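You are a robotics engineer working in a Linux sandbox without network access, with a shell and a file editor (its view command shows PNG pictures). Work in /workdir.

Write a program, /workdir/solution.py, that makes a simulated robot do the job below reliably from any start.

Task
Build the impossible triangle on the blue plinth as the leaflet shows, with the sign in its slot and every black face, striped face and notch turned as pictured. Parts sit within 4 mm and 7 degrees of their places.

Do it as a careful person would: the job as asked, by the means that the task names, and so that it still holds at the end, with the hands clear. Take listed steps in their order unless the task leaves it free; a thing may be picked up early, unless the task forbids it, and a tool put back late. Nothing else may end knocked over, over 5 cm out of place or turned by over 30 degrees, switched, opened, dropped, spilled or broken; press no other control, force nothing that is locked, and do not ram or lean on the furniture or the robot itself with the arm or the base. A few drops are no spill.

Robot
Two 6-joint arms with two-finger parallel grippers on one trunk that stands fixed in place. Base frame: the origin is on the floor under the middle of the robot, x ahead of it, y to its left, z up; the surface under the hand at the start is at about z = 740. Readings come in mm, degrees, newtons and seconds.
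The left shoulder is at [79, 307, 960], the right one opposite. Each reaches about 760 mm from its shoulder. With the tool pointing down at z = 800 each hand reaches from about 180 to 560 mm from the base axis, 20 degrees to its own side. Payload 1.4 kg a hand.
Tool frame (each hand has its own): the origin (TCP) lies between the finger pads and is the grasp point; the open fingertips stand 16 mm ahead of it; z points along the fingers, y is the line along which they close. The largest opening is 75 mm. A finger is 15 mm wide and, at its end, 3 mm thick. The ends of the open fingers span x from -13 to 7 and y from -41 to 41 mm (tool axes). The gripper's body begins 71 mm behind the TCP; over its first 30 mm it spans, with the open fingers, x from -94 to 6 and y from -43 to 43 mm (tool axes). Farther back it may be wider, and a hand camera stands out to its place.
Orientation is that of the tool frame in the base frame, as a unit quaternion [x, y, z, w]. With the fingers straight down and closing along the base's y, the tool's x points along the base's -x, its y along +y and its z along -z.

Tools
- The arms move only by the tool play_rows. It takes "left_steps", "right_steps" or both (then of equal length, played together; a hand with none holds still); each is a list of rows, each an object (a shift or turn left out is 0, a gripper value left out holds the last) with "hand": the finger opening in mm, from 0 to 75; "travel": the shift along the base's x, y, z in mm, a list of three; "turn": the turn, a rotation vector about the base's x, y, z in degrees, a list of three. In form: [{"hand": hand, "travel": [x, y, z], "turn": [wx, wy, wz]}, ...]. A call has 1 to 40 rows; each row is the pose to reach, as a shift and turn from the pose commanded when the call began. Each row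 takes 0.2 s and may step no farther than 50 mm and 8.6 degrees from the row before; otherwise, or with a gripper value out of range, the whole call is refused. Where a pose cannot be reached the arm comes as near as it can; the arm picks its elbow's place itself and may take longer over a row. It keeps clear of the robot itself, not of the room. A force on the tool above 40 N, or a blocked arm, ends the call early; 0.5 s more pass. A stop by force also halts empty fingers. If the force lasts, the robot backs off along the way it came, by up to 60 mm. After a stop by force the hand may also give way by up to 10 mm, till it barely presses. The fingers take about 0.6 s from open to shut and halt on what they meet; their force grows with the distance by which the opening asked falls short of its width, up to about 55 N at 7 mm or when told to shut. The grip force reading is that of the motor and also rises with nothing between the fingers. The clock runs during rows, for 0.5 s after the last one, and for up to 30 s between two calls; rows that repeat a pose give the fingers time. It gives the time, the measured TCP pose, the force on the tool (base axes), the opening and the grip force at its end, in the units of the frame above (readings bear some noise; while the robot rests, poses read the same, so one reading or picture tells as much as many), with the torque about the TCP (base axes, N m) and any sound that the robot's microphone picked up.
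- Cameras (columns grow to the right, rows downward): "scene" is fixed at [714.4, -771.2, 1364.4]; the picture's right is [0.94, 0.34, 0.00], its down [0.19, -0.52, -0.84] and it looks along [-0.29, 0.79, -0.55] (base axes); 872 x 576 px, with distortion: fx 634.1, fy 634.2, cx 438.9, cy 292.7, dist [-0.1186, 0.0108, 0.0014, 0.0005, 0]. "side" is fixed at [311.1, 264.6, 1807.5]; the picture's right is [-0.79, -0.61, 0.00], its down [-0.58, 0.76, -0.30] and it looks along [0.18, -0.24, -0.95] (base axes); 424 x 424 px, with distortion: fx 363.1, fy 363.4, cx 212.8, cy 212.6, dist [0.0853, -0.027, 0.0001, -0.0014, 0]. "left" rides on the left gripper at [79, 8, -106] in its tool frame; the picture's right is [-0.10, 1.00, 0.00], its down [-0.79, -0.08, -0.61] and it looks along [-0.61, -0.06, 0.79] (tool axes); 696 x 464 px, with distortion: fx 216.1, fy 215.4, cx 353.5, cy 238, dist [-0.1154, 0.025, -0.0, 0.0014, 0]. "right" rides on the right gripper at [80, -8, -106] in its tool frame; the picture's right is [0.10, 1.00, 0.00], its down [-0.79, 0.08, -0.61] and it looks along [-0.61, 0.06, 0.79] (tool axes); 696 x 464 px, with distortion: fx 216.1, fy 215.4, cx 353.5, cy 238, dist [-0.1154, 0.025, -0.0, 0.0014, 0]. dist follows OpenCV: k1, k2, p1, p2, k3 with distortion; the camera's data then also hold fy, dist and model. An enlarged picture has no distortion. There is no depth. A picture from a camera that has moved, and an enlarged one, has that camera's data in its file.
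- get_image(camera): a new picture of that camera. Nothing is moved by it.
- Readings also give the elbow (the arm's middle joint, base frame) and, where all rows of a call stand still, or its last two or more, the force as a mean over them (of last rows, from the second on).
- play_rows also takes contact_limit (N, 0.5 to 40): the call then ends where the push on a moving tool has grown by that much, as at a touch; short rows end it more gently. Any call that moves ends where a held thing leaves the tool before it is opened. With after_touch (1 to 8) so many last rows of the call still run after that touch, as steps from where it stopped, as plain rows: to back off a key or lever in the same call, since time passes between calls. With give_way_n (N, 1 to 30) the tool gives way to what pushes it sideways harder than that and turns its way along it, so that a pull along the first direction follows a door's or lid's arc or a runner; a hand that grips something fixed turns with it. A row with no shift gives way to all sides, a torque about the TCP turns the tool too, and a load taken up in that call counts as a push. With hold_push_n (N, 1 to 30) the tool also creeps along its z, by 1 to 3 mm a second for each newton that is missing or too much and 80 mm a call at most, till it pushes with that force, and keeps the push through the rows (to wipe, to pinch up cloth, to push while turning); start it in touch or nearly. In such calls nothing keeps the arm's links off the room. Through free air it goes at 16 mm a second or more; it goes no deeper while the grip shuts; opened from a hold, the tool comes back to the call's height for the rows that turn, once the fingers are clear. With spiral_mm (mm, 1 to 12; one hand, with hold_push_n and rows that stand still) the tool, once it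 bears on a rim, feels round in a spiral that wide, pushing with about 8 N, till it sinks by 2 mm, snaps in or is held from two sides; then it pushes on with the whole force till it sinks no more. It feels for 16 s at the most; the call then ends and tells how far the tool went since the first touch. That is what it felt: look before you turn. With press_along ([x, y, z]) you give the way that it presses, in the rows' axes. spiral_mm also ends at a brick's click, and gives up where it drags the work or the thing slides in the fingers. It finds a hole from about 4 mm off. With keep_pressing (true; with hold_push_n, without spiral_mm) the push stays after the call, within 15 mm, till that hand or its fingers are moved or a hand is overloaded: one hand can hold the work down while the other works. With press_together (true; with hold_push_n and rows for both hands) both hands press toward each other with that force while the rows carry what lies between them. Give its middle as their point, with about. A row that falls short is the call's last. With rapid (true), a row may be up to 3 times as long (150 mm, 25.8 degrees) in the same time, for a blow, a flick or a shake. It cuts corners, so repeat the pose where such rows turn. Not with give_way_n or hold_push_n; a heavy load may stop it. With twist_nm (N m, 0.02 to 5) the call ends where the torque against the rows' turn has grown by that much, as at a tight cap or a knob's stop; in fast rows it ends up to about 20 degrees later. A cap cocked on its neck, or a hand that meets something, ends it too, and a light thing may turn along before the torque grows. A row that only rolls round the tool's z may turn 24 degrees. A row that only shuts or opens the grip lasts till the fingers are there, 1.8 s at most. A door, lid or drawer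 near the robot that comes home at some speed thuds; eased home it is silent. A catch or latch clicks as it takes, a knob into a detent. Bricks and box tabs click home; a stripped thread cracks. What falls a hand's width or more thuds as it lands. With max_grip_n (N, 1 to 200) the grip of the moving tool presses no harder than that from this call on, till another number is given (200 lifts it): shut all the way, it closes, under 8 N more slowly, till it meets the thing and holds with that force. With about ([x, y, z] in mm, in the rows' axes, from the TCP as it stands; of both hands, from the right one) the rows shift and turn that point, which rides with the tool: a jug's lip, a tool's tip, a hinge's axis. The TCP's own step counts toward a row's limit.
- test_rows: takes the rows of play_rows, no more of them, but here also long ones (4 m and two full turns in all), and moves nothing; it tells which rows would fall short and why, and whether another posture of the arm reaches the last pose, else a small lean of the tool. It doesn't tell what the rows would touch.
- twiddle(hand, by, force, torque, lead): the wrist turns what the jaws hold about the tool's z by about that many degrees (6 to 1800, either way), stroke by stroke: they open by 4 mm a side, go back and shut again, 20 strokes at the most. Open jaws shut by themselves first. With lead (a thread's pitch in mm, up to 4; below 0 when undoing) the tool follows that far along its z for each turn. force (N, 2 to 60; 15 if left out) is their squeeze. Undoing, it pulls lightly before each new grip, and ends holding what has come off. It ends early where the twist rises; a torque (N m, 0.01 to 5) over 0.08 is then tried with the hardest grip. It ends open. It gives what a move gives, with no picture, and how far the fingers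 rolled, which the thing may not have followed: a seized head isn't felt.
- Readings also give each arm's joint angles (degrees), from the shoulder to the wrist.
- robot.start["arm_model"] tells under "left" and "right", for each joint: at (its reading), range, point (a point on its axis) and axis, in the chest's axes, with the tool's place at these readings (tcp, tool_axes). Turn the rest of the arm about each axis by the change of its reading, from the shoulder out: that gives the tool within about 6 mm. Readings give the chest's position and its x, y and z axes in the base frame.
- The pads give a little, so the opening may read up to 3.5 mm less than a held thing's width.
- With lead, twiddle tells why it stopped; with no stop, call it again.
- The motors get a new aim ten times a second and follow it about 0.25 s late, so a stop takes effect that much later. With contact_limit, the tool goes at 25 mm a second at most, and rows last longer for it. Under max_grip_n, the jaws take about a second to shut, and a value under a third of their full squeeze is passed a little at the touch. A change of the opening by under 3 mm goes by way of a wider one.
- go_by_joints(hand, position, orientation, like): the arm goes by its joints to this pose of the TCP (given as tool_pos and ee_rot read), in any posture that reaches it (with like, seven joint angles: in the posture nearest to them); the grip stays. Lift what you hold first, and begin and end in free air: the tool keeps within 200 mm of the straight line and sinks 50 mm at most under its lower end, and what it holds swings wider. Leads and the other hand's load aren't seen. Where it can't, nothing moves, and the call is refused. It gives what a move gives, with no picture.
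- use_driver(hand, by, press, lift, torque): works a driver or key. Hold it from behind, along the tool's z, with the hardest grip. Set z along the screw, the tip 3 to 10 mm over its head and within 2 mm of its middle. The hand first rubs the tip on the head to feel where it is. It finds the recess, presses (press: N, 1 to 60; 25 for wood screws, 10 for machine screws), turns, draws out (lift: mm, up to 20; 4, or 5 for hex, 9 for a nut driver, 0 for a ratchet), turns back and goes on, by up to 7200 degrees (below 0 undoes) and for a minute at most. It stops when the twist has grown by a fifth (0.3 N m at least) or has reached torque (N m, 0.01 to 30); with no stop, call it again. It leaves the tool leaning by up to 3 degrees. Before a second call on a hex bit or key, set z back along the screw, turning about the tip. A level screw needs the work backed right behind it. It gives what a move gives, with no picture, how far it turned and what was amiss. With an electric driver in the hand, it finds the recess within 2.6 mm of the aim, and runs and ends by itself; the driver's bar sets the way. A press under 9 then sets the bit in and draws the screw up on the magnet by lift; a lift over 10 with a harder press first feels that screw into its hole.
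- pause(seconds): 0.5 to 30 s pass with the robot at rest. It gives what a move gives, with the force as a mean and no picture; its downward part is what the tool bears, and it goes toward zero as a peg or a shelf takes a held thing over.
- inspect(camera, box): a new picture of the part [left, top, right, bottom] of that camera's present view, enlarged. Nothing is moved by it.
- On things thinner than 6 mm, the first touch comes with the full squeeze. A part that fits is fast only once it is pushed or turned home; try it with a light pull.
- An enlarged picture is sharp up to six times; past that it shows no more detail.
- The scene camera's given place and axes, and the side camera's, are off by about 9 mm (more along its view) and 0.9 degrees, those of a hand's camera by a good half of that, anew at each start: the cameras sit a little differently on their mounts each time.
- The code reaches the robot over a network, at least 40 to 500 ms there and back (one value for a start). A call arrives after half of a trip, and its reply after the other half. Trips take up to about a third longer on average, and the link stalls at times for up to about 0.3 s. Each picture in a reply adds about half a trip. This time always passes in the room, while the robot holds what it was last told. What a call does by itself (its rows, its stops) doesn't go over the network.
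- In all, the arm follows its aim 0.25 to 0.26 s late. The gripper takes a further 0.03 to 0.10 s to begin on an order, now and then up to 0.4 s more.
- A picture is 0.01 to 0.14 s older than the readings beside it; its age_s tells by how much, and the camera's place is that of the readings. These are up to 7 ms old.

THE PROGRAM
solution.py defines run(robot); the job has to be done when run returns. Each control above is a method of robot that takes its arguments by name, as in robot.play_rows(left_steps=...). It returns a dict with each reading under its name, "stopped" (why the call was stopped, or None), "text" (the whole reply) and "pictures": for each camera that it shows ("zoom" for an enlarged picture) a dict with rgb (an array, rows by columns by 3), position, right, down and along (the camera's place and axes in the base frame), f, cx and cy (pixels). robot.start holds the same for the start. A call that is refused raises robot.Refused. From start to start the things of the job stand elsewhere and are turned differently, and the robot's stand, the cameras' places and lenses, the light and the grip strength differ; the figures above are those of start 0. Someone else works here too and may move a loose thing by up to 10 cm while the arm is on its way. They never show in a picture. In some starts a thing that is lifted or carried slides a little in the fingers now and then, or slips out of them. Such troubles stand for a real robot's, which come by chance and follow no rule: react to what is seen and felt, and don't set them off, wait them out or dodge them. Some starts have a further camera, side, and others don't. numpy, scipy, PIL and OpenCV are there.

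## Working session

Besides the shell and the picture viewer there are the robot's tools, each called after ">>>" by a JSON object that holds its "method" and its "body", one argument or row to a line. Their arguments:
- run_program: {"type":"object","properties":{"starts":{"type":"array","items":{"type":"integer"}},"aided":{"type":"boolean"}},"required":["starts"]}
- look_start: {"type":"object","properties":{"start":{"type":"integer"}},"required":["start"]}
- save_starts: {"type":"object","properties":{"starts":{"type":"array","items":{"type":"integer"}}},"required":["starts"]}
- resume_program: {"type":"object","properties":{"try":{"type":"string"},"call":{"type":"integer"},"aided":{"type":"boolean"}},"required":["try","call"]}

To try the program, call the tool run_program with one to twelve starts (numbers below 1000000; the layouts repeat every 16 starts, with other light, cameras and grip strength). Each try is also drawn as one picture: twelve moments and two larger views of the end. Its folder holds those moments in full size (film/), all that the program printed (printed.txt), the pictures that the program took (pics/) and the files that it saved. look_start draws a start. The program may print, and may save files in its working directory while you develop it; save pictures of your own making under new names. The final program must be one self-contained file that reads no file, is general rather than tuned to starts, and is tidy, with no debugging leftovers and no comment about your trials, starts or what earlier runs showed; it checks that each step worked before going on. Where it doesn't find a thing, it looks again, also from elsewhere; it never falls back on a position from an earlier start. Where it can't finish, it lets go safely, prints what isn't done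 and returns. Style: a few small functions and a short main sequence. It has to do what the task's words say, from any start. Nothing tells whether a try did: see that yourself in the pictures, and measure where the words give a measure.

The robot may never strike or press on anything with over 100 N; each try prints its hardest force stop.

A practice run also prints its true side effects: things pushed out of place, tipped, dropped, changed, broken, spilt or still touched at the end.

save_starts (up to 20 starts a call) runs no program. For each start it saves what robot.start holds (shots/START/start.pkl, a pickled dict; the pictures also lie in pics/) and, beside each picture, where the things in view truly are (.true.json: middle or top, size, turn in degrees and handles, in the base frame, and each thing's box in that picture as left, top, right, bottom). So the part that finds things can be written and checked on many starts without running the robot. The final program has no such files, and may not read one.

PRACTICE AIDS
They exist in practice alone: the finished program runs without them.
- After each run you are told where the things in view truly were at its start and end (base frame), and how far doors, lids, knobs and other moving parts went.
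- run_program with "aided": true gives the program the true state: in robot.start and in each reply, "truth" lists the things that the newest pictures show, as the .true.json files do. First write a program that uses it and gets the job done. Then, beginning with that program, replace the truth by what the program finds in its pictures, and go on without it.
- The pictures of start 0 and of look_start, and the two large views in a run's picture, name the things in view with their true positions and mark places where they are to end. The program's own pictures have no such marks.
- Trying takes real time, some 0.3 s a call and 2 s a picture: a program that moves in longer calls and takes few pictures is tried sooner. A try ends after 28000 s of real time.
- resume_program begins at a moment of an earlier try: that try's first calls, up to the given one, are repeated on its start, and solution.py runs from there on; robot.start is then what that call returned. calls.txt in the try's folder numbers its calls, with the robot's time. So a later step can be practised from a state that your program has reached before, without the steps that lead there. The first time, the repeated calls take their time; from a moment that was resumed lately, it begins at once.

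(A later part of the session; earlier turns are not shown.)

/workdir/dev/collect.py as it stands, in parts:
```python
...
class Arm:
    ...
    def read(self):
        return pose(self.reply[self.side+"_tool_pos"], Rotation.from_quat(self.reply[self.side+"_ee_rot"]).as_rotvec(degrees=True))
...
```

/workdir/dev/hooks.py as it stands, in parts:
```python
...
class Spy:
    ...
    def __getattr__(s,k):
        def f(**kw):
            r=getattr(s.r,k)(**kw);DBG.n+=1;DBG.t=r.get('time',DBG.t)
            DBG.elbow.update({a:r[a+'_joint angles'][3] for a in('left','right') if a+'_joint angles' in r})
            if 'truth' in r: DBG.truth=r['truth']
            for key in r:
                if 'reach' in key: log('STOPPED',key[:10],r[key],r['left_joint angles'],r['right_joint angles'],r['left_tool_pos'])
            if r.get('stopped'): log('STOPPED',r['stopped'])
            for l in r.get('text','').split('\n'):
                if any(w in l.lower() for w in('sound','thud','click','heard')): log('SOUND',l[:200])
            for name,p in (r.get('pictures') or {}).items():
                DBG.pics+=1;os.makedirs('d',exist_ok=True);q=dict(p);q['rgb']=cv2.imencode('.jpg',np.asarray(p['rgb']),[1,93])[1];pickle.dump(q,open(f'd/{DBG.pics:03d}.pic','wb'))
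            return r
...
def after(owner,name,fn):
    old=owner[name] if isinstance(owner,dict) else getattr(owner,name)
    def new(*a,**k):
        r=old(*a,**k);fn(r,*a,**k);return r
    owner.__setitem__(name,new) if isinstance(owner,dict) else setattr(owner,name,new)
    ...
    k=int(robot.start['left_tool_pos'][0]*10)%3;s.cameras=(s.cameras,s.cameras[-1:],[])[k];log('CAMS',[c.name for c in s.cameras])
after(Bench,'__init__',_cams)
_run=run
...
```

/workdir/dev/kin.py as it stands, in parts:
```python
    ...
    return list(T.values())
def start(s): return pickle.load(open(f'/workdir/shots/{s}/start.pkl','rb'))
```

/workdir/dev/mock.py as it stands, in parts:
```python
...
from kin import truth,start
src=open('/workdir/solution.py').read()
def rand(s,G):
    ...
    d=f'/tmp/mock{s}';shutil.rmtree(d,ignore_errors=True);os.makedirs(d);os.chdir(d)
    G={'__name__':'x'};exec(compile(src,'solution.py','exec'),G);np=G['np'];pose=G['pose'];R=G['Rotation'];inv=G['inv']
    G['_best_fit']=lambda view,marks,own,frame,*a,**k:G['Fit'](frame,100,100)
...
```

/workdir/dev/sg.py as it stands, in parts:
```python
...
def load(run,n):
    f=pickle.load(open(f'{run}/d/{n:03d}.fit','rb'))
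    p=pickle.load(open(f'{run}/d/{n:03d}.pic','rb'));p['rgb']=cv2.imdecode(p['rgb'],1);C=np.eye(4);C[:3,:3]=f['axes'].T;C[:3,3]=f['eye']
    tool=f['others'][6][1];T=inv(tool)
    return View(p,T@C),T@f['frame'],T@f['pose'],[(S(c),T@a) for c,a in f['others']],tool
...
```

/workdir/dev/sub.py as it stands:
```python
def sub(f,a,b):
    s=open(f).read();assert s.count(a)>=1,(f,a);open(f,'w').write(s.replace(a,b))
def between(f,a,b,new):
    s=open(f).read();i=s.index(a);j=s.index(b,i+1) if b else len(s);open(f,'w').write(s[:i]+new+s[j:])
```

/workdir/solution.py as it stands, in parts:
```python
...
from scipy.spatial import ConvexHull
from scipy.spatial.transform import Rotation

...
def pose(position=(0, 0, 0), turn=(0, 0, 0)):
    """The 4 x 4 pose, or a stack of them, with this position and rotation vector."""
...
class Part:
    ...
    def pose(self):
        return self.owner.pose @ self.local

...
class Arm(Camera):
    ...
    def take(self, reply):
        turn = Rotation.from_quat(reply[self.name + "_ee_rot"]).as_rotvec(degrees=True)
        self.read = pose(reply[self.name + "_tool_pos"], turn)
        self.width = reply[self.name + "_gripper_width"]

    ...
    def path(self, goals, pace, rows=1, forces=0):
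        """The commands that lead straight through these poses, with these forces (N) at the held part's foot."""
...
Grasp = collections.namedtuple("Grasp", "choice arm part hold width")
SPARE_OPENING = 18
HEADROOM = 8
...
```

>>> {"method": "run_program", "body": {
  "starts": [8000,8001,8002,8003,8004,8005,8006,8007,8008,8009,8010,8011]
}}

```text
start 8000: the program ran to its end; ended at 687 s after 457 calls; force stops 0; side effects: none; picture: runs/032_start8000/film.png
truly, at the start (base frame, mm): plinth middle [509.0, 24.0, 752.0], turned -131.0 degrees; plain cube middle [341.0, 303.0, 779.0], turned -113.0 degrees; socket cube middle [535.0, -272.0, 779.0], turned 18.0 degrees; plain cube middle [368.0, 367.0, 779.0], turned -23.0 degrees; plain cube middle [468.0, -294.0, 779.0], turned -72.0 degrees; plain cube middle [405.0, 275.0, 779.0], turned -23.0 degrees; plain cube middle [490.0, -360.0, 779.0], turned -72.0 degrees; plain cube middle [466.0, 249.0, 779.0], turned -113.0 degrees; socket cube middle [433.0, 339.0, 779.0], turned -113.0 degrees; notched cube middle [556.0, -339.0, 779.0], turned -72.0 degrees; title sign middle [610.0, -286.0, 768.0], turned -72.0 degrees; cube holder middle [417.0, 308.0, 752.0], turned -113.0 degrees; sign holder middle [544.0, -306.0, 752.0], turned -72.0 degrees
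truly, at the end (base frame, mm): plinth middle [501.0, 29.0, 752.0], turned -130.0 degrees; plain cube middle [493.0, 122.0, 779.0], turned -130.0 degrees; socket cube middle [408.0, 21.0, 823.0], turned 50.0 degrees; plain cube middle [527.0, 94.0, 779.0], turned -130.0 degrees; plain cube middle [436.0, 55.0, 779.0], turned 50.0 degrees; plain cube middle [560.0, 65.0, 779.0], turned -131.0 degrees; plain cube middle [464.0, 88.0, 779.0], turned 50.0 degrees; plain cube middle [594.0, 37.0, 779.0], turned -131.0 degrees; socket cube middle [408.0, 21.0, 779.0], turned -130.0 degrees; notched cube middle [408.0, 21.0, 867.0], turned -130.0 degrees; title sign middle [521.0, -50.0, 768.0], turned 50.0 degrees; cube holder middle [417.0, 308.0, 752.0], turned -113.0 degrees; sign holder middle [531.0, -307.0, 752.0], turned -76.0 degrees
The triangle is built.

start 8001: the program ran to its end; ended at 705 s after 404 calls; force stops 0; side effects: none; picture: runs/032_start8001/film.png
truly, at the start (base frame, mm): plinth middle [507.0, 53.0, 752.0], turned -161.0 degrees; plain cube middle [488.0, 218.0, 779.0], turned -89.0 degrees; socket cube middle [449.0, -190.0, 779.0], turned -1.0 degrees; plain cube middle [487.0, 288.0, 779.0], turned 1.0 degrees; plain cube middle [379.0, -188.0, 779.0], turned -91.0 degrees; plain cube middle [558.0, 219.0, 779.0], turned 1.0 degrees; plain cube middle [377.0, -258.0, 779.0], turned -91.0 degrees; plain cube middle [625.0, 220.0, 779.0], turned -89.0 degrees; socket cube middle [557.0, 289.0, 779.0], turned -89.0 degrees; notched cube middle [447.0, -260.0, 779.0], turned -91.0 degrees; title sign middle [515.0, -226.0, 768.0], turned -91.0 degrees; sign holder middle [446.0, -225.0, 752.0], turned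 -91.0 degrees; cube holder middle [556.0, 254.0, 752.0], turned -89.0 degrees
truly, at the end (base frame, mm): plinth middle [491.0, 41.0, 752.0], turned -161.0 degrees; plain cube middle [546.0, 83.0, 779.0], turned -162.0 degrees; socket cube middle [407.0, 82.0, 779.0], turned 19.0 degrees; plain cube middle [490.0, 110.0, 779.0], turned 19.0 degrees; plain cube middle [575.0, 0.0, 779.0], turned -161.0 degrees; plain cube middle [532.0, 125.0, 779.0], turned 18.0 degrees; plain cube middle [449.0, 96.0, 779.0], turned -161.0 degrees; plain cube middle [561.0, 42.0, 779.0], turned -162.0 degrees; socket cube middle [407.0, 81.0, 823.0], turned -161.0 degrees; notched cube middle [407.0, 81.0, 867.0], turned -161.0 degrees; title sign middle [467.0, -38.0, 768.0], turned -161.0 degrees; sign holder middle [446.0, -225.0, 752.0], turned -91.0 degrees; cube holder middle [555.0, 255.0, 752.0], turned -89.0 degrees
The triangle is built.

start 8002: the program ran to its end; ended at 603 s after 397 calls; force stops 0; side effects: none; picture: runs/032_start8002/film.png
truly, at the start (base frame, mm): plinth middle [551.0, -6.0, 752.0], turned -135.0 degrees; plain cube middle [385.0, 185.0, 779.0], turned -55.0 degrees; socket cube middle [546.0, -268.0, 779.0], turned -26.0 degrees; plain cube middle [345.0, 242.0, 779.0], turned 35.0 degrees; plain cube middle [483.0, -237.0, 779.0], turned -116.0 degrees; plain cube middle [442.0, 225.0, 779.0], turned 35.0 degrees; plain cube middle [453.0, -300.0, 779.0], turned -116.0 degrees; plain cube middle [497.0, 264.0, 779.0], turned -55.0 degrees; socket cube middle [402.0, 282.0, 779.0], turned -55.0 degrees; notched cube middle [516.0, -331.0, 779.0], turned -116.0 degrees; title sign middle [591.0, -328.0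, 768.0], turned -116.0 degrees; cube holder middle [421.0, 253.0, 752.0], turned -55.0 degrees
truly, at the end (base frame, mm): plinth middle [530.0, -9.0, 752.0], turned -133.0 degrees; plain cube middle [559.0, 55.0, 779.0], turned -133.0 degrees; socket cube middle [437.0, -12.0, 823.0], turned 47.0 degrees; plain cube middle [527.0, 85.0, 779.0], turned 47.0 degrees; plain cube middle [497.0, 52.0, 779.0], turned -134.0 degrees; plain cube middle [591.0, 25.0, 779.0], turned 46.0 degrees; plain cube middle [467.0, 20.0, 779.0], turned -134.0 degrees; plain cube middle [623.0, -5.0, 779.0], turned -133.0 degrees; socket cube middle [437.0, -12.0, 779.0], turned -133.0 degrees; notched cube middle [437.0, -13.0, 867.0], turned -133.0 degrees; title sign middle [546.0, -89.0, 768.0], turned -133.0 degrees; cube holder middle [420.0, 253.0, 752.0], turned -55.0 degrees; sign holder middle [528.0, -298.0, 752.0], turned -116.0 degrees
The triangle is built.

start 8003: the program ran to its end; ended at 619 s after 401 calls; force stops 0; side effects: none; picture: runs/032_start8003/film.png
truly, at the start (base frame, mm): plinth middle [585.0, -2.0, 752.0], turned -134.0 degrees; plain cube middle [345.0, 193.0, 779.0], turned -66.0 degrees; socket cube middle [468.0, -287.0, 779.0], turned -26.0 degrees; plain cube middle [316.0, 257.0, 779.0], turned 24.0 degrees; plain cube middle [405.0, -256.0, 779.0], turned -116.0 degrees; plain cube middle [409.0, 221.0, 779.0], turned 24.0 degrees; plain cube middle [375.0, -319.0, 779.0], turned -116.0 degrees; plain cube middle [470.0, 248.0, 779.0], turned -66.0 degrees; socket cube middle [381.0, 285.0, 779.0], turned -66.0 degrees; notched cube middle [437.0, -350.0, 779.0], turned -116.0 degrees; title sign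 middle [513.0, -348.0, 768.0], turned -116.0 degrees; sign holder middle [451.0, -318.0, 752.0], turned -116.0 degrees; cube holder middle [393.0, 252.0, 752.0], turned -66.0 degrees
truly, at the end (base frame, mm): plinth middle [562.0, 10.0, 752.0], turned -133.0 degrees; plain cube middle [590.0, 74.0, 779.0], turned -133.0 degrees; socket cube middle [468.0, 7.0, 823.0], turned 47.0 degrees; plain cube middle [558.0, 104.0, 779.0], turned 47.0 degrees; plain cube middle [528.0, 71.0, 779.0], turned -134.0 degrees; plain cube middle [623.0, 44.0, 779.0], turned 47.0 degrees; plain cube middle [498.0, 39.0, 779.0], turned -133.0 degrees; plain cube middle [655.0, 14.0, 779.0], turned -133.0 degrees; socket cube middle [469.0, 7.0, 779.0], turned -133.0 degrees; notched cube middle [468.0, 7.0, 867.0], turned -133.0 degrees; title sign middle [578.0, -70.0, 768.0], turned -133.0 degrees; cube holder middle [392.0, 252.0, 752.0], turned -66.0 degrees; sign holder middle [450.0, -318.0, 752.0], turned -116.0 degrees
The triangle is built.

start 8004: the program ran to its end; ended at 530 s after 267 calls; force stops 0; side effects: none; picture: runs/032_start8004/film.png
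truly, at the start (base frame, mm): plinth middle [535.0, 12.0, 752.0], turned -119.0 degrees; plain cube middle [395.0, 196.0, 779.0], turned -75.0 degrees; socket cube middle [509.0, -286.0, 779.0], turned -11.0 degrees; plain cube middle [377.0, 264.0, 779.0], turned 15.0 degrees; plain cube middle [440.0, -273.0, 779.0], turned -101.0 degrees; plain cube middle [462.0, 215.0, 779.0], turned 15.0 degrees; plain cube middle [427.0, -342.0, 779.0], turned -101.0 degrees; plain cube middle [527.0, 232.0, 779.0], turned -75.0 degrees; socket cube middle [444.0, 282.0, 779.0], turned -75.0 degrees; notched cube middle [496.0, -355.0, 779.0], turned -101.0 degrees; title sign middle [569.0, -333.0, 768.0], turned -101.0 degrees; cube holder middle [451.0, 248.0, 752.0], turned -75.0 degrees; sign holder middle [501.0, -320.0, 752.0], turned -101.0 degrees
truly, at the end (base frame, mm): plinth middle [519.0, 11.0, 752.0], turned -124.0 degrees; plain cube middle [395.0, 196.0, 779.0], turned -75.0 degrees; socket cube middle [498.0, -287.0, 779.0], turned -19.0 degrees; plain cube middle [298.0, 102.0, 756.0], turned 113.0 degrees; plain cube middle [430.0, -273.0, 779.0], turned -102.0 degrees; plain cube middle [462.0, 215.0, 779.0], turned 15.0 degrees; plain cube middle [416.0, -342.0, 779.0], turned -102.0 degrees; plain cube middle [527.0, 232.0, 779.0], turned -75.0 degrees; socket cube middle [427.0, -6.0, 779.0], turned -124.0 degrees; notched cube middle [484.0, -356.0, 779.0], turned -102.0 degrees; title sign middle [546.0, -66.0, 768.0], turned -124.0 degrees; cube holder middle [451.0, 248.0, 752.0], turned -75.0 degrees; sign holder middle [489.0, -321.0, 752.0], turned -102.0 degrees
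Trouble: the holder is not where it was
Trouble: the plain cube is not as it should be
Trouble: the plain cube is not as it should be
Trouble: the plain cube is not as it should be
Trouble: the plain cube is not as it should be
Trouble: the plain cube is not as it should be
Trouble: the plain cube is not as it should be
Trouble: the plain cube is not as it should be
Trouble: the plain cube is not as it should be
Trouble: the plain cube is not as it should be
Trouble: the plain cube is not as it should be
Not done: plain cube, plain cube, plain cube, plain cube, plain cube, plain cube, socket cube, notched cube

start 8005: the program ran to its end; ended at 635 s after 425 calls; force stops 0; side effects: none; picture: runs/032_start8005/film.png
truly, at the start (base frame, mm): plinth middle [542.0, 1.0, 752.0], turned -128.0 degrees; plain cube middle [479.0, 301.0, 779.0], turned -98.0 degrees; socket cube middle [387.0, -259.0, 779.0], turned 20.0 degrees; plain cube middle [489.0, 370.0, 779.0], turned -8.0 degrees; plain cube middle [321.0, -283.0, 779.0], turned -70.0 degrees; plain cube middle [548.0, 291.0, 779.0], turned -8.0 degrees; plain cube middle [344.0, -349.0, 779.0], turned -70.0 degrees; plain cube middle [614.0, 281.0, 779.0], turned -98.0 degrees; socket cube middle [558.0, 360.0, 779.0], turned -98.0 degrees; notched cube middle [410.0, -325.0, 779.0], turned -70.0 degrees; title sign middle [462.0, -270.0, 768.0], turned -70.0 degrees; sign holder middle [397.0, -293.0, 752.0], turned -70.0 degrees; cube holder middle [551.0, 326.0, 752.0], turned -98.0 degrees
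truly, at the end (base frame, mm): plinth middle [528.0, -6.0, 752.0], turned -128.0 degrees; plain cube middle [552.0, 59.0, 779.0], turned -128.0 degrees; socket cube middle [436.0, -17.0, 779.0], turned 52.0 degrees; plain cube middle [621.0, 5.0, 779.0], turned -128.0 degrees; plain cube middle [490.0, 52.0, 779.0], turned 50.0 degrees; plain cube middle [518.0, 87.0, 779.0], turned 52.0 degrees; plain cube middle [463.0, 18.0, 779.0], turned 52.0 degrees; plain cube middle [586.0, 32.0, 779.0], turned -128.0 degrees; socket cube middle [436.0, -17.0, 823.0], turned -128.0 degrees; notched cube middle [435.0, -17.0, 867.0], turned -128.0 degrees; title sign middle [551.0, -84.0, 768.0], turned 52.0 degrees; sign holder middle [384.0, -290.0, 752.0], turned -72.0 degrees; cube holder middle [550.0, 326.0, 752.0], turned -98.0 degrees
The triangle is built.

start 8006: the program ran to its end; ended at 677 s after 446 calls; force stops 0; side effects: none; picture: runs/032_start8006/film.png
truly, at the start (base frame, mm): plinth middle [522.0, -6.0, 752.0], turned -150.0 degrees; plain cube middle [402.0, 350.0, 779.0], turned -111.0 degrees; socket cube middle [503.0, -271.0, 779.0], turned 3.0 degrees; plain cube middle [427.0, 415.0, 779.0], turned -21.0 degrees; plain cube middle [434.0, -274.0, 779.0], turned -87.0 degrees; plain cube middle [467.0, 325.0, 779.0], turned -21.0 degrees; plain cube middle [437.0, -344.0, 779.0], turned -87.0 degrees; plain cube middle [530.0, 301.0, 779.0], turned -111.0 degrees; socket cube middle [492.0, 390.0, 779.0], turned -111.0 degrees; notched cube middle [507.0, -341.0, 779.0], turned -87.0 degrees; title sign middle [572.0, -303.0, 768.0], turned -87.0 degrees; cube holder middle [478.0, 358.0, 752.0], turned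 -111.0 degrees; sign holder middle [503.0, -306.0, 752.0], turned -87.0 degrees
truly, at the end (base frame, mm): plinth middle [504.0, -9.0, 752.0], turned -146.0 degrees; plain cube middle [523.0, 82.0, 779.0], turned -147.0 degrees; socket cube middle [413.0, 9.0, 779.0], turned 34.0 degrees; plain cube middle [571.0, 9.0, 779.0], turned -147.0 degrees; plain cube middle [450.0, 33.0, 779.0], turned -147.0 degrees; plain cube middle [486.0, 58.0, 779.0], turned 34.0 degrees; plain cube middle [596.0, -28.0, 779.0], turned 34.0 degrees; plain cube middle [547.0, 46.0, 779.0], turned -147.0 degrees; socket cube middle [413.0, 9.0, 823.0], turned -146.0 degrees; notched cube middle [413.0, 9.0, 867.0], turned -146.0 degrees; title sign middle [501.0, -91.0, 768.0], turned 33.0 degrees; cube holder middle [477.0, 358.0, 752.0], turned -111.0 degrees; sign holder middle [495.0, -306.0, 752.0], turned -89.0 degrees
The triangle is built.

start 8007: the program ran to its end; ended at 660 s after 410 calls; force stops 0; side effects: none; picture: runs/032_start8007/film.png
truly, at the start (base frame, mm): plinth middle [548.0, 52.0, 752.0], turned -153.0 degrees; plain cube middle [418.0, 292.0, 779.0], turned -118.0 degrees; socket cube middle [389.0, -189.0, 779.0], turned 12.0 degrees; plain cube middle [451.0, 354.0, 779.0], turned -28.0 degrees; plain cube middle [321.0, -204.0, 779.0], turned -78.0 degrees; plain cube middle [480.0, 259.0, 779.0], turned -28.0 degrees; plain cube middle [336.0, -273.0, 779.0], turned -78.0 degrees; plain cube middle [539.0, 228.0, 779.0], turned -118.0 degrees; socket cube middle [512.0, 321.0, 779.0], turned -118.0 degrees; notched cube middle [404.0, -258.0, 779.0], turned -78.0 degrees; title sign middle [462.0, -209.0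, 768.0], turned -78.0 degrees; sign holder middle [394.0, -224.0, 752.0], turned -78.0 degrees; cube holder middle [494.0, 291.0, 752.0], turned -118.0 degrees
truly, at the end (base frame, mm): plinth middle [537.0, 49.0, 752.0], turned -154.0 degrees; plain cube middle [567.0, 137.0, 779.0], turned -154.0 degrees; socket cube middle [449.0, 79.0, 823.0], turned 28.0 degrees; plain cube middle [586.0, 98.0, 779.0], turned -154.0 degrees; plain cube middle [527.0, 118.0, 779.0], turned 26.0 degrees; plain cube middle [626.0, 19.0, 779.0], turned -154.0 degrees; plain cube middle [488.0, 98.0, 779.0], turned 26.0 degrees; plain cube middle [606.0, 59.0, 779.0], turned -154.0 degrees; socket cube middle [449.0, 79.0, 779.0], turned -153.0 degrees; notched cube middle [448.0, 79.0, 867.0], turned -152.0 degrees; title sign middle [523.0, -32.0, 768.0], turned -154.0 degrees; sign holder middle [391.0, -221.0, 752.0], turned -78.0 degrees; cube holder middle [494.0, 291.0, 752.0], turned -118.0 degrees
The triangle is built.

start 8008: the program ran to its end; ended at 629 s after 423 calls; force stops 0; side effects: none; picture: runs/032_start8008/film.png
truly, at the start (base frame, mm): plinth middle [497.0, 21.0, 752.0], turned -135.0 degrees; plain cube middle [483.0, 292.0, 779.0], turned -77.0 degrees; socket cube middle [491.0, -246.0, 779.0], turned -33.0 degrees; plain cube middle [468.0, 360.0, 779.0], turned 13.0 degrees; plain cube middle [432.0, -208.0, 779.0], turned -123.0 degrees; plain cube middle [552.0, 308.0, 779.0], turned 13.0 degrees; plain cube middle [394.0, -267.0, 779.0], turned -123.0 degrees; plain cube middle [617.0, 323.0, 779.0], turned -77.0 degrees; socket cube middle [536.0, 376.0, 779.0], turned -77.0 degrees; notched cube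 middle [453.0, -305.0, 779.0], turned -123.0 degrees; title sign middle [528.0, -312.0, 768.0], turned -123.0 degrees; sign holder middle [470.0, -275.0, 752.0], turned -123.0 degrees; cube holder middle [542.0, 341.0, 752.0], turned -77.0 degrees
truly, at the end (base frame, mm): plinth middle [487.0, 25.0, 752.0], turned -136.0 degrees; plain cube middle [519.0, 87.0, 779.0], turned -136.0 degrees; socket cube middle [394.0, 27.0, 779.0], turned 44.0 degrees; plain cube middle [488.0, 119.0, 779.0], turned 44.0 degrees; plain cube middle [580.0, 24.0, 779.0], turned -136.0 degrees; plain cube middle [457.0, 88.0, 779.0], turned 45.0 degrees; plain cube middle [425.0, 57.0, 779.0], turned -136.0 degrees; plain cube middle [550.0, 56.0, 779.0], turned -138.0 degrees; socket cube middle [394.0, 27.0, 823.0], turned -136.0 degrees; notched cube middle [394.0, 27.0, 867.0], turned -136.0 degrees; title sign middle [498.0, -55.0, 768.0], turned -136.0 degrees; sign holder middle [470.0, -275.0, 752.0], turned -123.0 degrees; cube holder middle [540.0, 341.0, 752.0], turned -77.0 degrees
The triangle is built.

start 8009: the program ran to its end; ended at 802 s after 451 calls; force stops 0; side effects: none; picture: runs/032_start8009/film.png
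truly, at the start (base frame, mm): plinth middle [533.0, 17.0, 752.0], turned -131.0 degrees; plain cube middle [499.0, 304.0, 779.0], turned -53.0 degrees; socket cube middle [477.0, -248.0, 779.0], turned 32.0 degrees; plain cube middle [457.0, 360.0, 779.0], turned 37.0 degrees; plain cube middle [417.0, -285.0, 779.0], turned -58.0 degrees; plain cube middle [555.0, 346.0, 779.0], turned 37.0 degrees; plain cube middle [454.0, -344.0, 779.0], turned -58.0 degrees; plain cube middle [608.0, 386.0, 779.0], turned -53.0 degrees; socket cube middle [513.0, 402.0, 779.0], turned -53.0 degrees; notched cube middle [513.0, -307.0, 779.0], turned -58.0 degrees; title sign middle [552.0, -242.0, 768.0], turned -58.0 degrees; sign holder middle [493.0, -279.0, 752.0], turned -58.0 degrees; cube holder middle [532.0, 373.0, 752.0], turned -53.0 degrees
truly, at the end (base frame, mm): plinth middle [519.0, 19.0, 752.0], turned -131.0 degrees; plain cube middle [546.0, 84.0, 779.0], turned -131.0 degrees; socket cube middle [426.0, 13.0, 779.0], turned 48.0 degrees; plain cube middle [513.0, 113.0, 779.0], turned 49.0 degrees; plain cube middle [455.0, 46.0, 779.0], turned 49.0 degrees; plain cube middle [579.0, 54.0, 779.0], turned 48.0 degrees; plain cube middle [484.0, 79.0, 779.0], turned 47.0 degrees; plain cube middle [612.0, 25.0, 779.0], turned -132.0 degrees; socket cube middle [427.0, 13.0, 823.0], turned -132.0 degrees; notched cube middle [427.0, 13.0, 867.0], turned -132.0 degrees; title sign middle [537.0, -61.0, 768.0], turned 49.0 degrees; sign holder middle [490.0, -281.0, 752.0], turned -59.0 degrees; cube holder middle [532.0, 372.0, 752.0], turned -53.0 degrees
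The triangle is built.

start 8010: the program ran to its end; ended at 783 s after 434 calls; force stops 0; side effects: none; picture: runs/032_start8010/film.png
truly, at the start (base frame, mm): plinth middle [583.0, 16.0, 752.0], turned -129.0 degrees; plain cube middle [433.0, 260.0, 779.0], turned -80.0 degrees; socket cube middle [466.0, -166.0, 779.0], turned -4.0 degrees; plain cube middle [421.0, 329.0, 779.0], turned 10.0 degrees; plain cube middle [396.0, -160.0, 779.0], turned -94.0 degrees; plain cube middle [502.0, 272.0, 779.0], turned 10.0 degrees; plain cube middle [391.0, -230.0, 779.0], turned -94.0 degrees; plain cube middle [568.0, 284.0, 779.0], turned -80.0 degrees; socket cube middle [490.0, 341.0, 779.0], turned -80.0 degrees; notched cube middle [461.0, -235.0, 779.0], turned -94.0 degrees; title sign middle [530.0, -206.0, 768.0], turned -94.0 degrees; cube holder middle [494.0, 306.0, 752.0], turned -80.0 degrees; sign holder middle [461.0, -200.0, 752.0], turned -94.0 degrees
truly, at the end (base frame, mm): plinth middle [573.0, 22.0, 752.0], turned -128.0 degrees; plain cube middle [596.0, 87.0, 779.0], turned -128.0 degrees; socket cube middle [480.0, 11.0, 823.0], turned 52.0 degrees; plain cube middle [561.0, 115.0, 779.0], turned 52.0 degrees; plain cube middle [534.0, 80.0, 779.0], turned -128.0 degrees; plain cube middle [631.0, 60.0, 779.0], turned 51.0 degrees; plain cube middle [507.0, 46.0, 779.0], turned -130.0 degrees; plain cube middle [665.0, 33.0, 779.0], turned -128.0 degrees; socket cube middle [480.0, 11.0, 779.0], turned -128.0 degrees; notched cube middle [480.0, 12.0, 867.0], turned -128.0 degrees; title sign middle [595.0, -57.0, 768.0], turned -128.0 degrees; cube holder middle [493.0, 306.0, 752.0], turned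 -80.0 degrees; sign holder middle [462.0, -197.0, 752.0], turned -95.0 degrees
The triangle is built.

start 8011: the program ran to its end; ended at 692 s after 429 calls; force stops 0; side effects: none; picture: runs/032_start8011/film.png
truly, at the start (base frame, mm): plinth middle [549.0, 48.0, 752.0], turned -129.0 degrees; plain cube middle [348.0, 348.0, 779.0], turned -119.0 degrees; socket cube middle [371.0, -229.0, 779.0], turned 37.0 degrees; plain cube middle [382.0, 409.0, 779.0], turned -29.0 degrees; plain cube middle [315.0, -271.0, 779.0], turned -53.0 degrees; plain cube middle [410.0, 314.0, 779.0], turned -29.0 degrees; plain cube middle [357.0, -327.0, 779.0], turned -53.0 degrees; plain cube middle [468.0, 282.0, 779.0], turned -119.0 degrees; socket cube middle [444.0, 375.0, 779.0], turned -119.0 degrees; notched cube middle [413.0, -285.0, 779.0], turned -53.0 degrees; title sign middle [445.0, -216.0, 768.0], turned -53.0 degrees; sign holder middle [390.0, -258.0, 752.0], turned -53.0 degrees; cube holder middle [425.0, 346.0, 752.0], turned -119.0 degrees
truly, at the end (base frame, mm): plinth middle [535.0, 55.0, 752.0], turned -128.0 degrees; plain cube middle [524.0, 148.0, 779.0], turned -128.0 degrees; socket cube middle [443.0, 44.0, 779.0], turned 52.0 degrees; plain cube middle [559.0, 121.0, 779.0], turned -128.0 degrees; plain cube middle [470.0, 79.0, 779.0], turned 52.0 degrees; plain cube middle [593.0, 93.0, 779.0], turned -128.0 degrees; plain cube middle [497.0, 113.0, 779.0], turned 52.0 degrees; plain cube middle [628.0, 66.0, 779.0], turned -129.0 degrees; socket cube middle [443.0, 44.0, 823.0], turned -128.0 degrees; notched cube middle [443.0, 44.0, 867.0], turned -128.0 degrees; title sign middle [557.0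, -24.0, 768.0], turned 51.0 degrees; cube holder middle [424.0, 345.0, 752.0], turned -119.0 degrees; sign holder middle [389.0, -258.0, 752.0], turned -52.0 degrees
The triangle is built.
```

```bash
cd /workdir; ls runs/032_start8004/pics | grep png | tr '\n' ' ' | cut -c1-2500; echo; sed -n 125,200p runs/032_start8004/calls.txt | cut -c1-110
```

```text
000_left.png 000_right.png 000_scene.png 000_side.png 004_zoom.png 005_zoom.png 006_side.png 007_zoom.png 008_side.png 009_zoom.png 010_side.png 012_zoom.png 015_zoom.png 016_zoom.png 020_zoom.png 021_zoom.png 025_zoom.png 028_zoom.png 029_zoom.png 031_zoom.png 034_zoom.png 036_zoom.png 039_zoom.png 044_side.png 045_zoom.png 046_side.png 047_zoom.png 048_side.png 050_zoom.png 053_zoom.png 054_zoom.png 058_zoom.png 059_zoom.png 064_zoom.png 067_zoom.png 068_zoom.png 070_zoom.png 073_zoom.png 077_zoom.png 078_zoom.png 080_zoom.png 081_zoom.png 084_zoom.png 086_zoom.png 088_zoom.png 089_zoom.png 092_zoom.png 093_zoom.png 095_zoom.png 096_zoom.png 099_zoom.png 100_zoom.png 103_zoom.png 104_zoom.png 107_zoom.png 109_zoom.png 110_zoom.png 112_zoom.png 115_zoom.png 117_zoom.png 119_zoom.png 127_zoom.png 129_zoom.png 130_zoom.png 133_zoom.png 135_zoom.png 138_zoom.png 139_zoom.png 142_zoom.png 143_zoom.png 145_zoom.png 147_zoom.png 150_zoom.png 151_zoom.png 153_zoom.png 154_zoom.png 156_zoom.png 157_zoom.png 160_zoom.png 161_zoom.png 164_zoom.png 165_zoom.png 167_zoom.png 170_zoom.png 171_zoom.png 173_zoom.png 175_zoom.png 177_zoom.png 179_zoom.png 185_zoom.png 188_zoom.png 189_zoom.png 191_zoom.png 193_zoom.png 195_zoom.png 197_zoom.png 201_zoom.png 203_side.png 204_zoom.png 205_side.png 206_zoom.png 207_side.png 209_zoom.png 211_zoom.png 213_side.png 214_zoom.png 215_side.png 217_zoom.png 218_side.png 219_zoom.png 221_zoom.png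 223_scene.png 224_zoom.png 225_scene.png 226_zoom.png 227_scene.png 228_zoom.png 230_zoom.png 232_scene.png 233_zoom.png 234_scene.png 235_zoom.png 236_scene.png 237_zoom.png 239_zoom.png 241_scene.png 242_zoom.png 243_scene.png 244_zoom.png 245_scene.png 246_zoom.png 248_zoom.png 250_left.png 251_zoom.png 252_right.png 253_zoom.png 254_left.png 255_zoom.png 258_zoom.png 260_left.png 261_zoom.png 262_right.png 263_zoom.png 264_left.png 265_zoom.png 268_zoom.png 270_left.png 271_zoom.png 272_right.png 273_zoom.png 274_left.png 275_zoom.png 277_zoom.png 279_zoom.png 282_zoom.png 289_zoom.png 291_zoom.png 292_zoom.png 295_zoom.png 297_zoom.png 299_zoom.png 301_zoom.png 

125 232.3 s play_rows
126 232.6 s inspect
127 233.0 s inspect
128 235.4 s play_rows
129 235.6 s inspect
130 236.0 s inspect
131 241.4 s play_rows
132 241.6 s inspect
133 242.0 s inspect
134 244.1 s play_rows
135 246.3 s play_rows
136 246.6 s inspect
137 247.1 s inspect
138 251.1 s play_rows
139 251.4 s inspect
140 254.7 s play_rows
141 255.0 s inspect
142 255.5 s inspect
143 258.9 s play_rows
144 259.2 s inspect
145 260.9 s play_rows
146 261.1 s inspect
147 264.5 s play_rows
148 264.8 s inspect
149 267.7 s play_rows
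150 268.0 s inspect
151 270.9 s play_rows
152 272.5 s play_rows
153 274.5 s play_rows
154 282.5 s play_rows
155 282.8 s inspect
156 285.9 s play_rows
157 286.1 s inspect
158 286.6 s inspect
159 289.9 s play_rows
160 290.2 s inspect
161 293.0 s play_rows
162 293.3 s inspect
163 296.1 s play_rows
164 296.3 s inspect
165 298.1 s play_rows
166 298.4 s inspect
167 301.4 s play_rows
168 306.4 s play_rows
169 306.7 s inspect
170 312.6 s play_rows
171 312.9 s get_image
172 313.4 s inspect
173 315.3 s get_image
174 315.7 s inspect
175 318.0 s get_image
176 318.4 s inspect
177 327.2 s play_rows
178 327.4 s inspect
179 333.1 s play_rows
180 333.4 s get_image
181 333.8 s inspect
182 335.8 s get_image
183 336.2 s inspect
184 338.5 s get_image
185 338.9 s inspect
186 346.3 s play_rows
187 346.5 s inspect
188 352.4 s play_rows
189 352.7 s get_image
190 353.2 s inspect
191 355.5 s get_image
192 355.9 s inspect
193 358.4 s get_image
194 358.8 s inspect
195 367.6 s play_rows
196 368.0 s inspect
197 373.6 s play_rows
198 373.9 s get_image
199 374.3 s inspect
200 376.5 s get_image
```

View /workdir/runs/032_start8004/film.png

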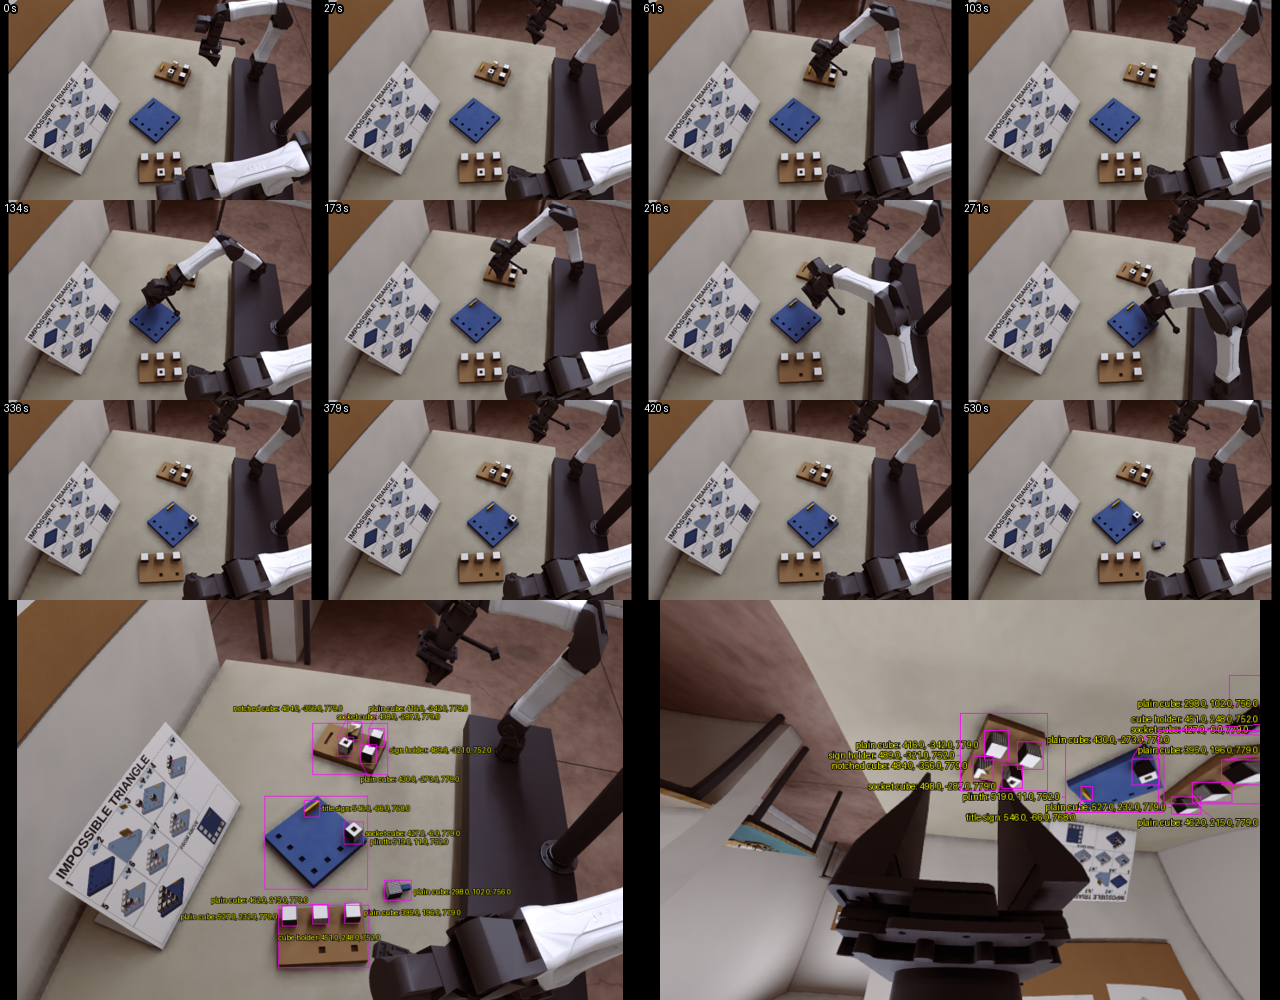

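```bash
cd /workdir; python3 - <<'EOF'
import cv2,numpy as np
d='runs/032_start8004/pics/'
ims=[]
for n in ['036','039','189','191','193','195','197','201','211']:
    im=cv2.imread(d+n+'_zoom.png');im=cv2.resize(im,(560,373));cv2.putText(im,n,(5,25),0,.8,(0,255,255),2);ims.append(im)
cv2.imwrite('view/a.png',np.vstack([np.hstack(ims[i:i+3]) for i in(0,3,6)]))
EOF
```

```text
(no output)
```

View /workdir/view/a.png

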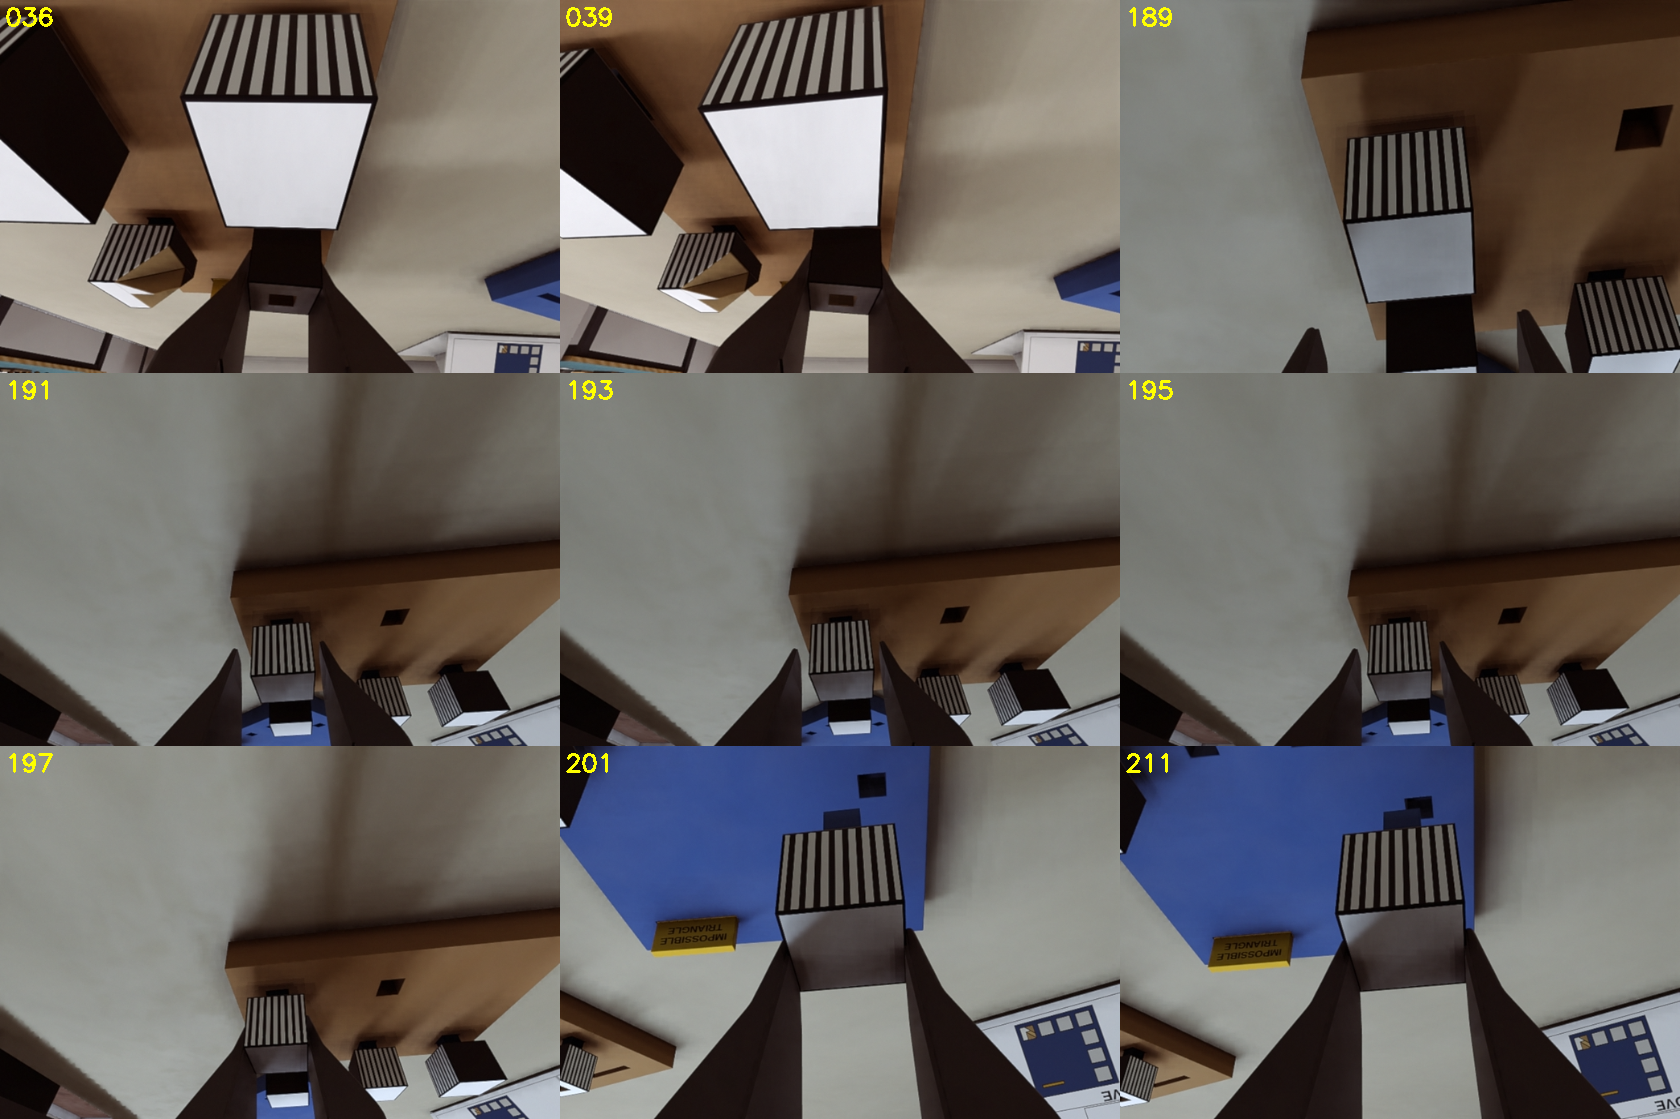

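>>> {"method": "save_starts", "body": {
  "starts": [8004]
}}

```text
shots/8004: start.pkl, pics/000_scene.true.json, pics/000_right.true.json, pics/000_left.true.json, pics/000_side.true.json
```

```bash
cd /workdir; ls runs/032_start8004/pics | head -16; cat runs/032_start8004/pics/191_zoom.json; echo; cat runs/032_start8004/pics/006_side.json | cut -c1-600; echo; head -5 runs/032_start8004/calls.txt; ls dev
```

```text
000_left.json
000_left.png
000_right.json
000_right.png
000_scene.json
000_scene.png
000_side.json
000_side.png
004_zoom.json
004_zoom.png
005_zoom.json
005_zoom.png
006_side.json
006_side.png
007_zoom.json
007_zoom.png
{"position": [353.0, 372.0, 867.3], "right": [0.9845, 0.1748, 0.0105], "down": [0.0863, -0.5368, 0.8393], "along": [0.1523, -0.8254, -0.5436], "f": 296.1, "cx": 350.2, "cy": 358.3, "age_s": 0.031}
{"position": [494.1, -45.4, 1818.4], "right": [0.7402, 0.6724, 0.0], "down": [0.6672, -0.7345, -0.1239], "along": [-0.0833, 0.0917, -0.9923], "f": 308.8, "cx": 212.8, "cy": 212.6, "fy": 309.1, "dist": [0.0853, -0.027, 0.0001, -0.0014, 0], "model": "radial", "age_s": 0.048}

1 3.6 s play_rows
2 7.4 s play_rows
3 7.6 s inspect
4 8.0 s inspect
5 8.3 s get_image
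L
M
R
base.py
base2.py
bias.pkl
build.sh
cams.py
collect.py
crop.py
draw.py
drop.py
drop2.py
fake.py
feas.py
fing.py
flip.py
grip.py
hooks.py
kin.py
kin0.py
leaf.py
meas.py
mock.py
mont.py
ratio.py
reach.py
seated.py
sep.py
sg.py
sg2.py
sg3.py
sg4.py
sg5.py
sg6.py
show.py
stiff.py
stray.py
sub.py
surv.py
sysid.py
t1.py
t2.py
tab.py
x.py
```

```bash
cd /workdir; cat > dev/replay.py <<'EOF'
"""Feeds a try's recorded pictures to the hooked program. usage: replay.py RUN_startN last_picture"""
import sys,os,shutil,glob,json,pickle,cv2
run='/workdir/runs/'+sys.argv[1];s=sys.argv[1].split('start')[1]
src=open(run+'/solution.py').read()+open('/workdir/dev/hooks.py').read().replace("after(Bench,'__init__',_cams)","")
d='/tmp/replay';shutil.rmtree(d,ignore_errors=True);os.makedirs(d);os.chdir(d)
G={'__name__':'x'};exec(compile(src,'solution.py','exec'),G);np=G['np'];pose=G['pose'];R=G['Rotation'];inv=G['inv']
files=[f for f in sorted(glob.glob(run+'/pics/*.png')) if 0<int(os.path.basename(f)[:3])<=int(sys.argv[2])]
def pic(f): p=json.load(open(f[:-3]+'json'));p['rgb']=cv2.imread(f)[...,::-1].copy();return p
class Robot:
    class Refused(Exception): pass
    def __init__(r):
        r.start=pickle.load(open(f'/workdir/shots/{s}/start.pkl','rb'));r.now=dict(r.start,pictures={})
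        r.T={a:pose(r.start[a+'_tool_pos'],R.from_quat(r.start[a+'_ee_rot']).as_rotvec(degrees=True)) for a in('left','right')};r.w={a:75 for a in r.T}
    def play_rows(r,**k):
        for a in r.T:
            rows=k.get(a+'_steps')
            if not rows: continue
            P=r.T[a]=G['nudged'](r.T[a],np.array(rows[-1]['travel']+rows[-1]['turn']));h=rows[-1]['hand']
            if h>0: r.w[a]=h
            r.now.update({a+'_tool_pos':P[:3,3],a+'_ee_rot':R.from_matrix(P[:3,:3]).as_quat(),a+'_gripper_width':h or r.w[a]-G['SPARE_OPENING']-.6})
        return dict(r.now)
    def inspect(r,camera,box=None):
        f=files.pop(0);n=os.path.basename(f)[:-4];assert (n[4:]=='zoom')==(box is not None),n
        return {'time':int(n[:3]),'pictures':{n[4:]:pic(f)}}
    get_image=inspect
G['run'](Robot())
EOF
OMP_NUM_THREADS=1 python3 dev/replay.py 032_start8004 211 | tail -5; grep -v ident /tmp/replay/log.txt | awk '($1>=25&&$1<=44)||$1>=185' | sed -E 's/ +/ /g' | cut -c1-150 | head -70
```

```text
Trouble: the holder is not where it was
Trouble: the left hand does not get to its place
EXC AssertionError('167_zoom') 0.0
 25 c20 p13 fit 1676 201 214 0.94 [-0.4 -2.0 1.6 -0.2 -0.1 -0.0]
 28 c22 p14 fit 1676 204 227 0.90 [-0.1 0.1 0.1 -0.1 0.1 -0.0]
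 28 c22 p14 steer 5 [ 1.5 0.0 0.9 -0.0 -0.3 0.0] lag [ 0.0 0.0 0.0]
 29 c23 p15 fit 476 99 100 0.99 [ 0.4 0.0 0.1 -0.0 -0.6 -0.1]
 29 c23 p15 fit 476 99 148 0.67 [ 0.4 0.0 0.1 -0.0 -0.6 -0.1]
 29 c23 p15 meas [-0.1 0.4 0.1 0.6 0.1 -0.1]
 31 c25 p16 fit 1676 204 229 0.89 [-0.3 0.7 0.1 -0.0 -0.1 0.1]
 31 c25 p16 steer 2.5 [-0.6 0.7 0.4 0.1 -0.2 -0.0] lag [ 0.0 0.0 0.0]
 34 c27 p17 fit 1438 166 183 0.91 [-0.0 -0.2 -0.1 -0.1 0.0 -0.0]
 34 c27 p17 held 31.4 [-0.6 0.7 0.4 0.0 -0.1 0.0]
 36 c29 p18 fit 1438 159 188 0.85 [19.9 -1.4 -0.7 0.0 0.1 5.4]
 39 c31 p19 fit 1438 73 192 0.38 [26.6 -2.5 0.4 -0.6 0.3 7.5]
 39 c31 p19 PRINT Trouble: the holder is not where it was worked build arrange draw_near slide drag look
 File "solution.py", line 1396, in run
 File "solution.py", line 1305, in run
 while not worked(build, bench, todo) and bench.troubles < TRIES_A_STEP:
 ~~~~~~^^^^^^^^^^^^^^^^^^^^
 File "solution.py", line 1284, in worked
 action(*arguments)
 ~~~~~~^^^^^^^^^^^^
 File "solution.py", line 1270, in build
 bench.survey(STEPS[todo[0]].kind)
 ~~~~~~~~~~~~^^^^^^^^^^^^^^^^^^^^^
 File "solution.py", line 1179, in survey
 self.locate(board)
 ~~~~~~~~~~~^^^^^^^
 File "solution.py", line 1346, in new
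 File "solution.py", line 1118, in locate
 spots = coloured_spots(camera.view(), board.pattern, 200)[:4]
 ~~~~~~~~~~~^^
 File "solution.py", line 316, in view
 picture = self.call("get_image", camera=self.name)["pictures"][self.name]
 ~~~~~~~~~^^^^^^^^^^^^^^^^^^^^^^^^^^^^^^^
 File "solution.py", line 307, in call
 return getattr(self.robot, control)(**arguments)
 ~~~~~~~~~~~~~~~~~~~~~~~~~~~~^^^^^^^^^^^^^
 File "solution.py", line 1321, in f
 File "/workdir/dev/replay.py", line 23, in inspect
 f=files.pop(0);n=os.path.basename(f)[:-4];assert (n[4:]=='zoom')==(box is not None),n
 ^^^^^^^^^^^^^^^^^^^^^^^^^^^^^^^^^^
AssertionError: 167_zoom
```

```bash
cd /workdir; python3 - <<'EOF'
exec(open('dev/sub.py').read())
sub('dev/replay.py',"            if h>0: r.w[a]=h\n","""            if h>0: r.w[a]=h
            if files and calls[G['DBG'].n+1]=='inspect': P=G['camera_pose'](json.load(open(files[0][:-3]+'json')))@inv(r.M[a])
""")
sub('dev/replay.py',"r.w={a:75 for a in r.T}\n","r.w={a:75 for a in r.T}\n        r.M={a:inv(r.T[a])@G['camera_pose'](r.start['pictures'][a]) for a in r.T}\n")
sub('dev/replay.py',"def pic(f)","calls=[l.split()[3] for l in open(run+'/calls.txt')]\ndef pic(f)")
sub('dev/replay.py',"    def play_rows(r,**k):\n","    def play_rows(r,**k):\n        assert calls[G['DBG'].n]=='play_rows'\n")
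sub('dev/replay.py',"        f=files.pop(0);","        assert calls[G['DBG'].n]!='play_rows';f=files.pop(0);")
EOF
OMP_NUM_THREADS=1 python3 dev/replay.py 032_start8004 211 | tail -5; grep -v ident /tmp/replay/log.txt | grep -E '^ *[0-9]+ c' | awk '($1>=34&&$1<=44)||$1>=125' | sed -E 's/ +/ /g; s/ lag.*//' | cut -c1-150 | head -90
```

```text
EXC AssertionError() 0.0
 34 c27 p17 fit 1438 166 183 0.91 [-0.0 -0.2 -0.1 -0.1 0.0 -0.0]
 34 c27 p17 held 31.4 [-0.6 0.7 0.4 0.0 -0.1 0.0]
 36 c29 p18 fit 1438 159 188 0.85 [ 5.2 -0.9 -0.7 0.0 0.1 5.7]
 39 c31 p19 fit 1438 175 202 0.87 [ 8.1 -2.2 0.0 0.1 -0.0 10.8]
```

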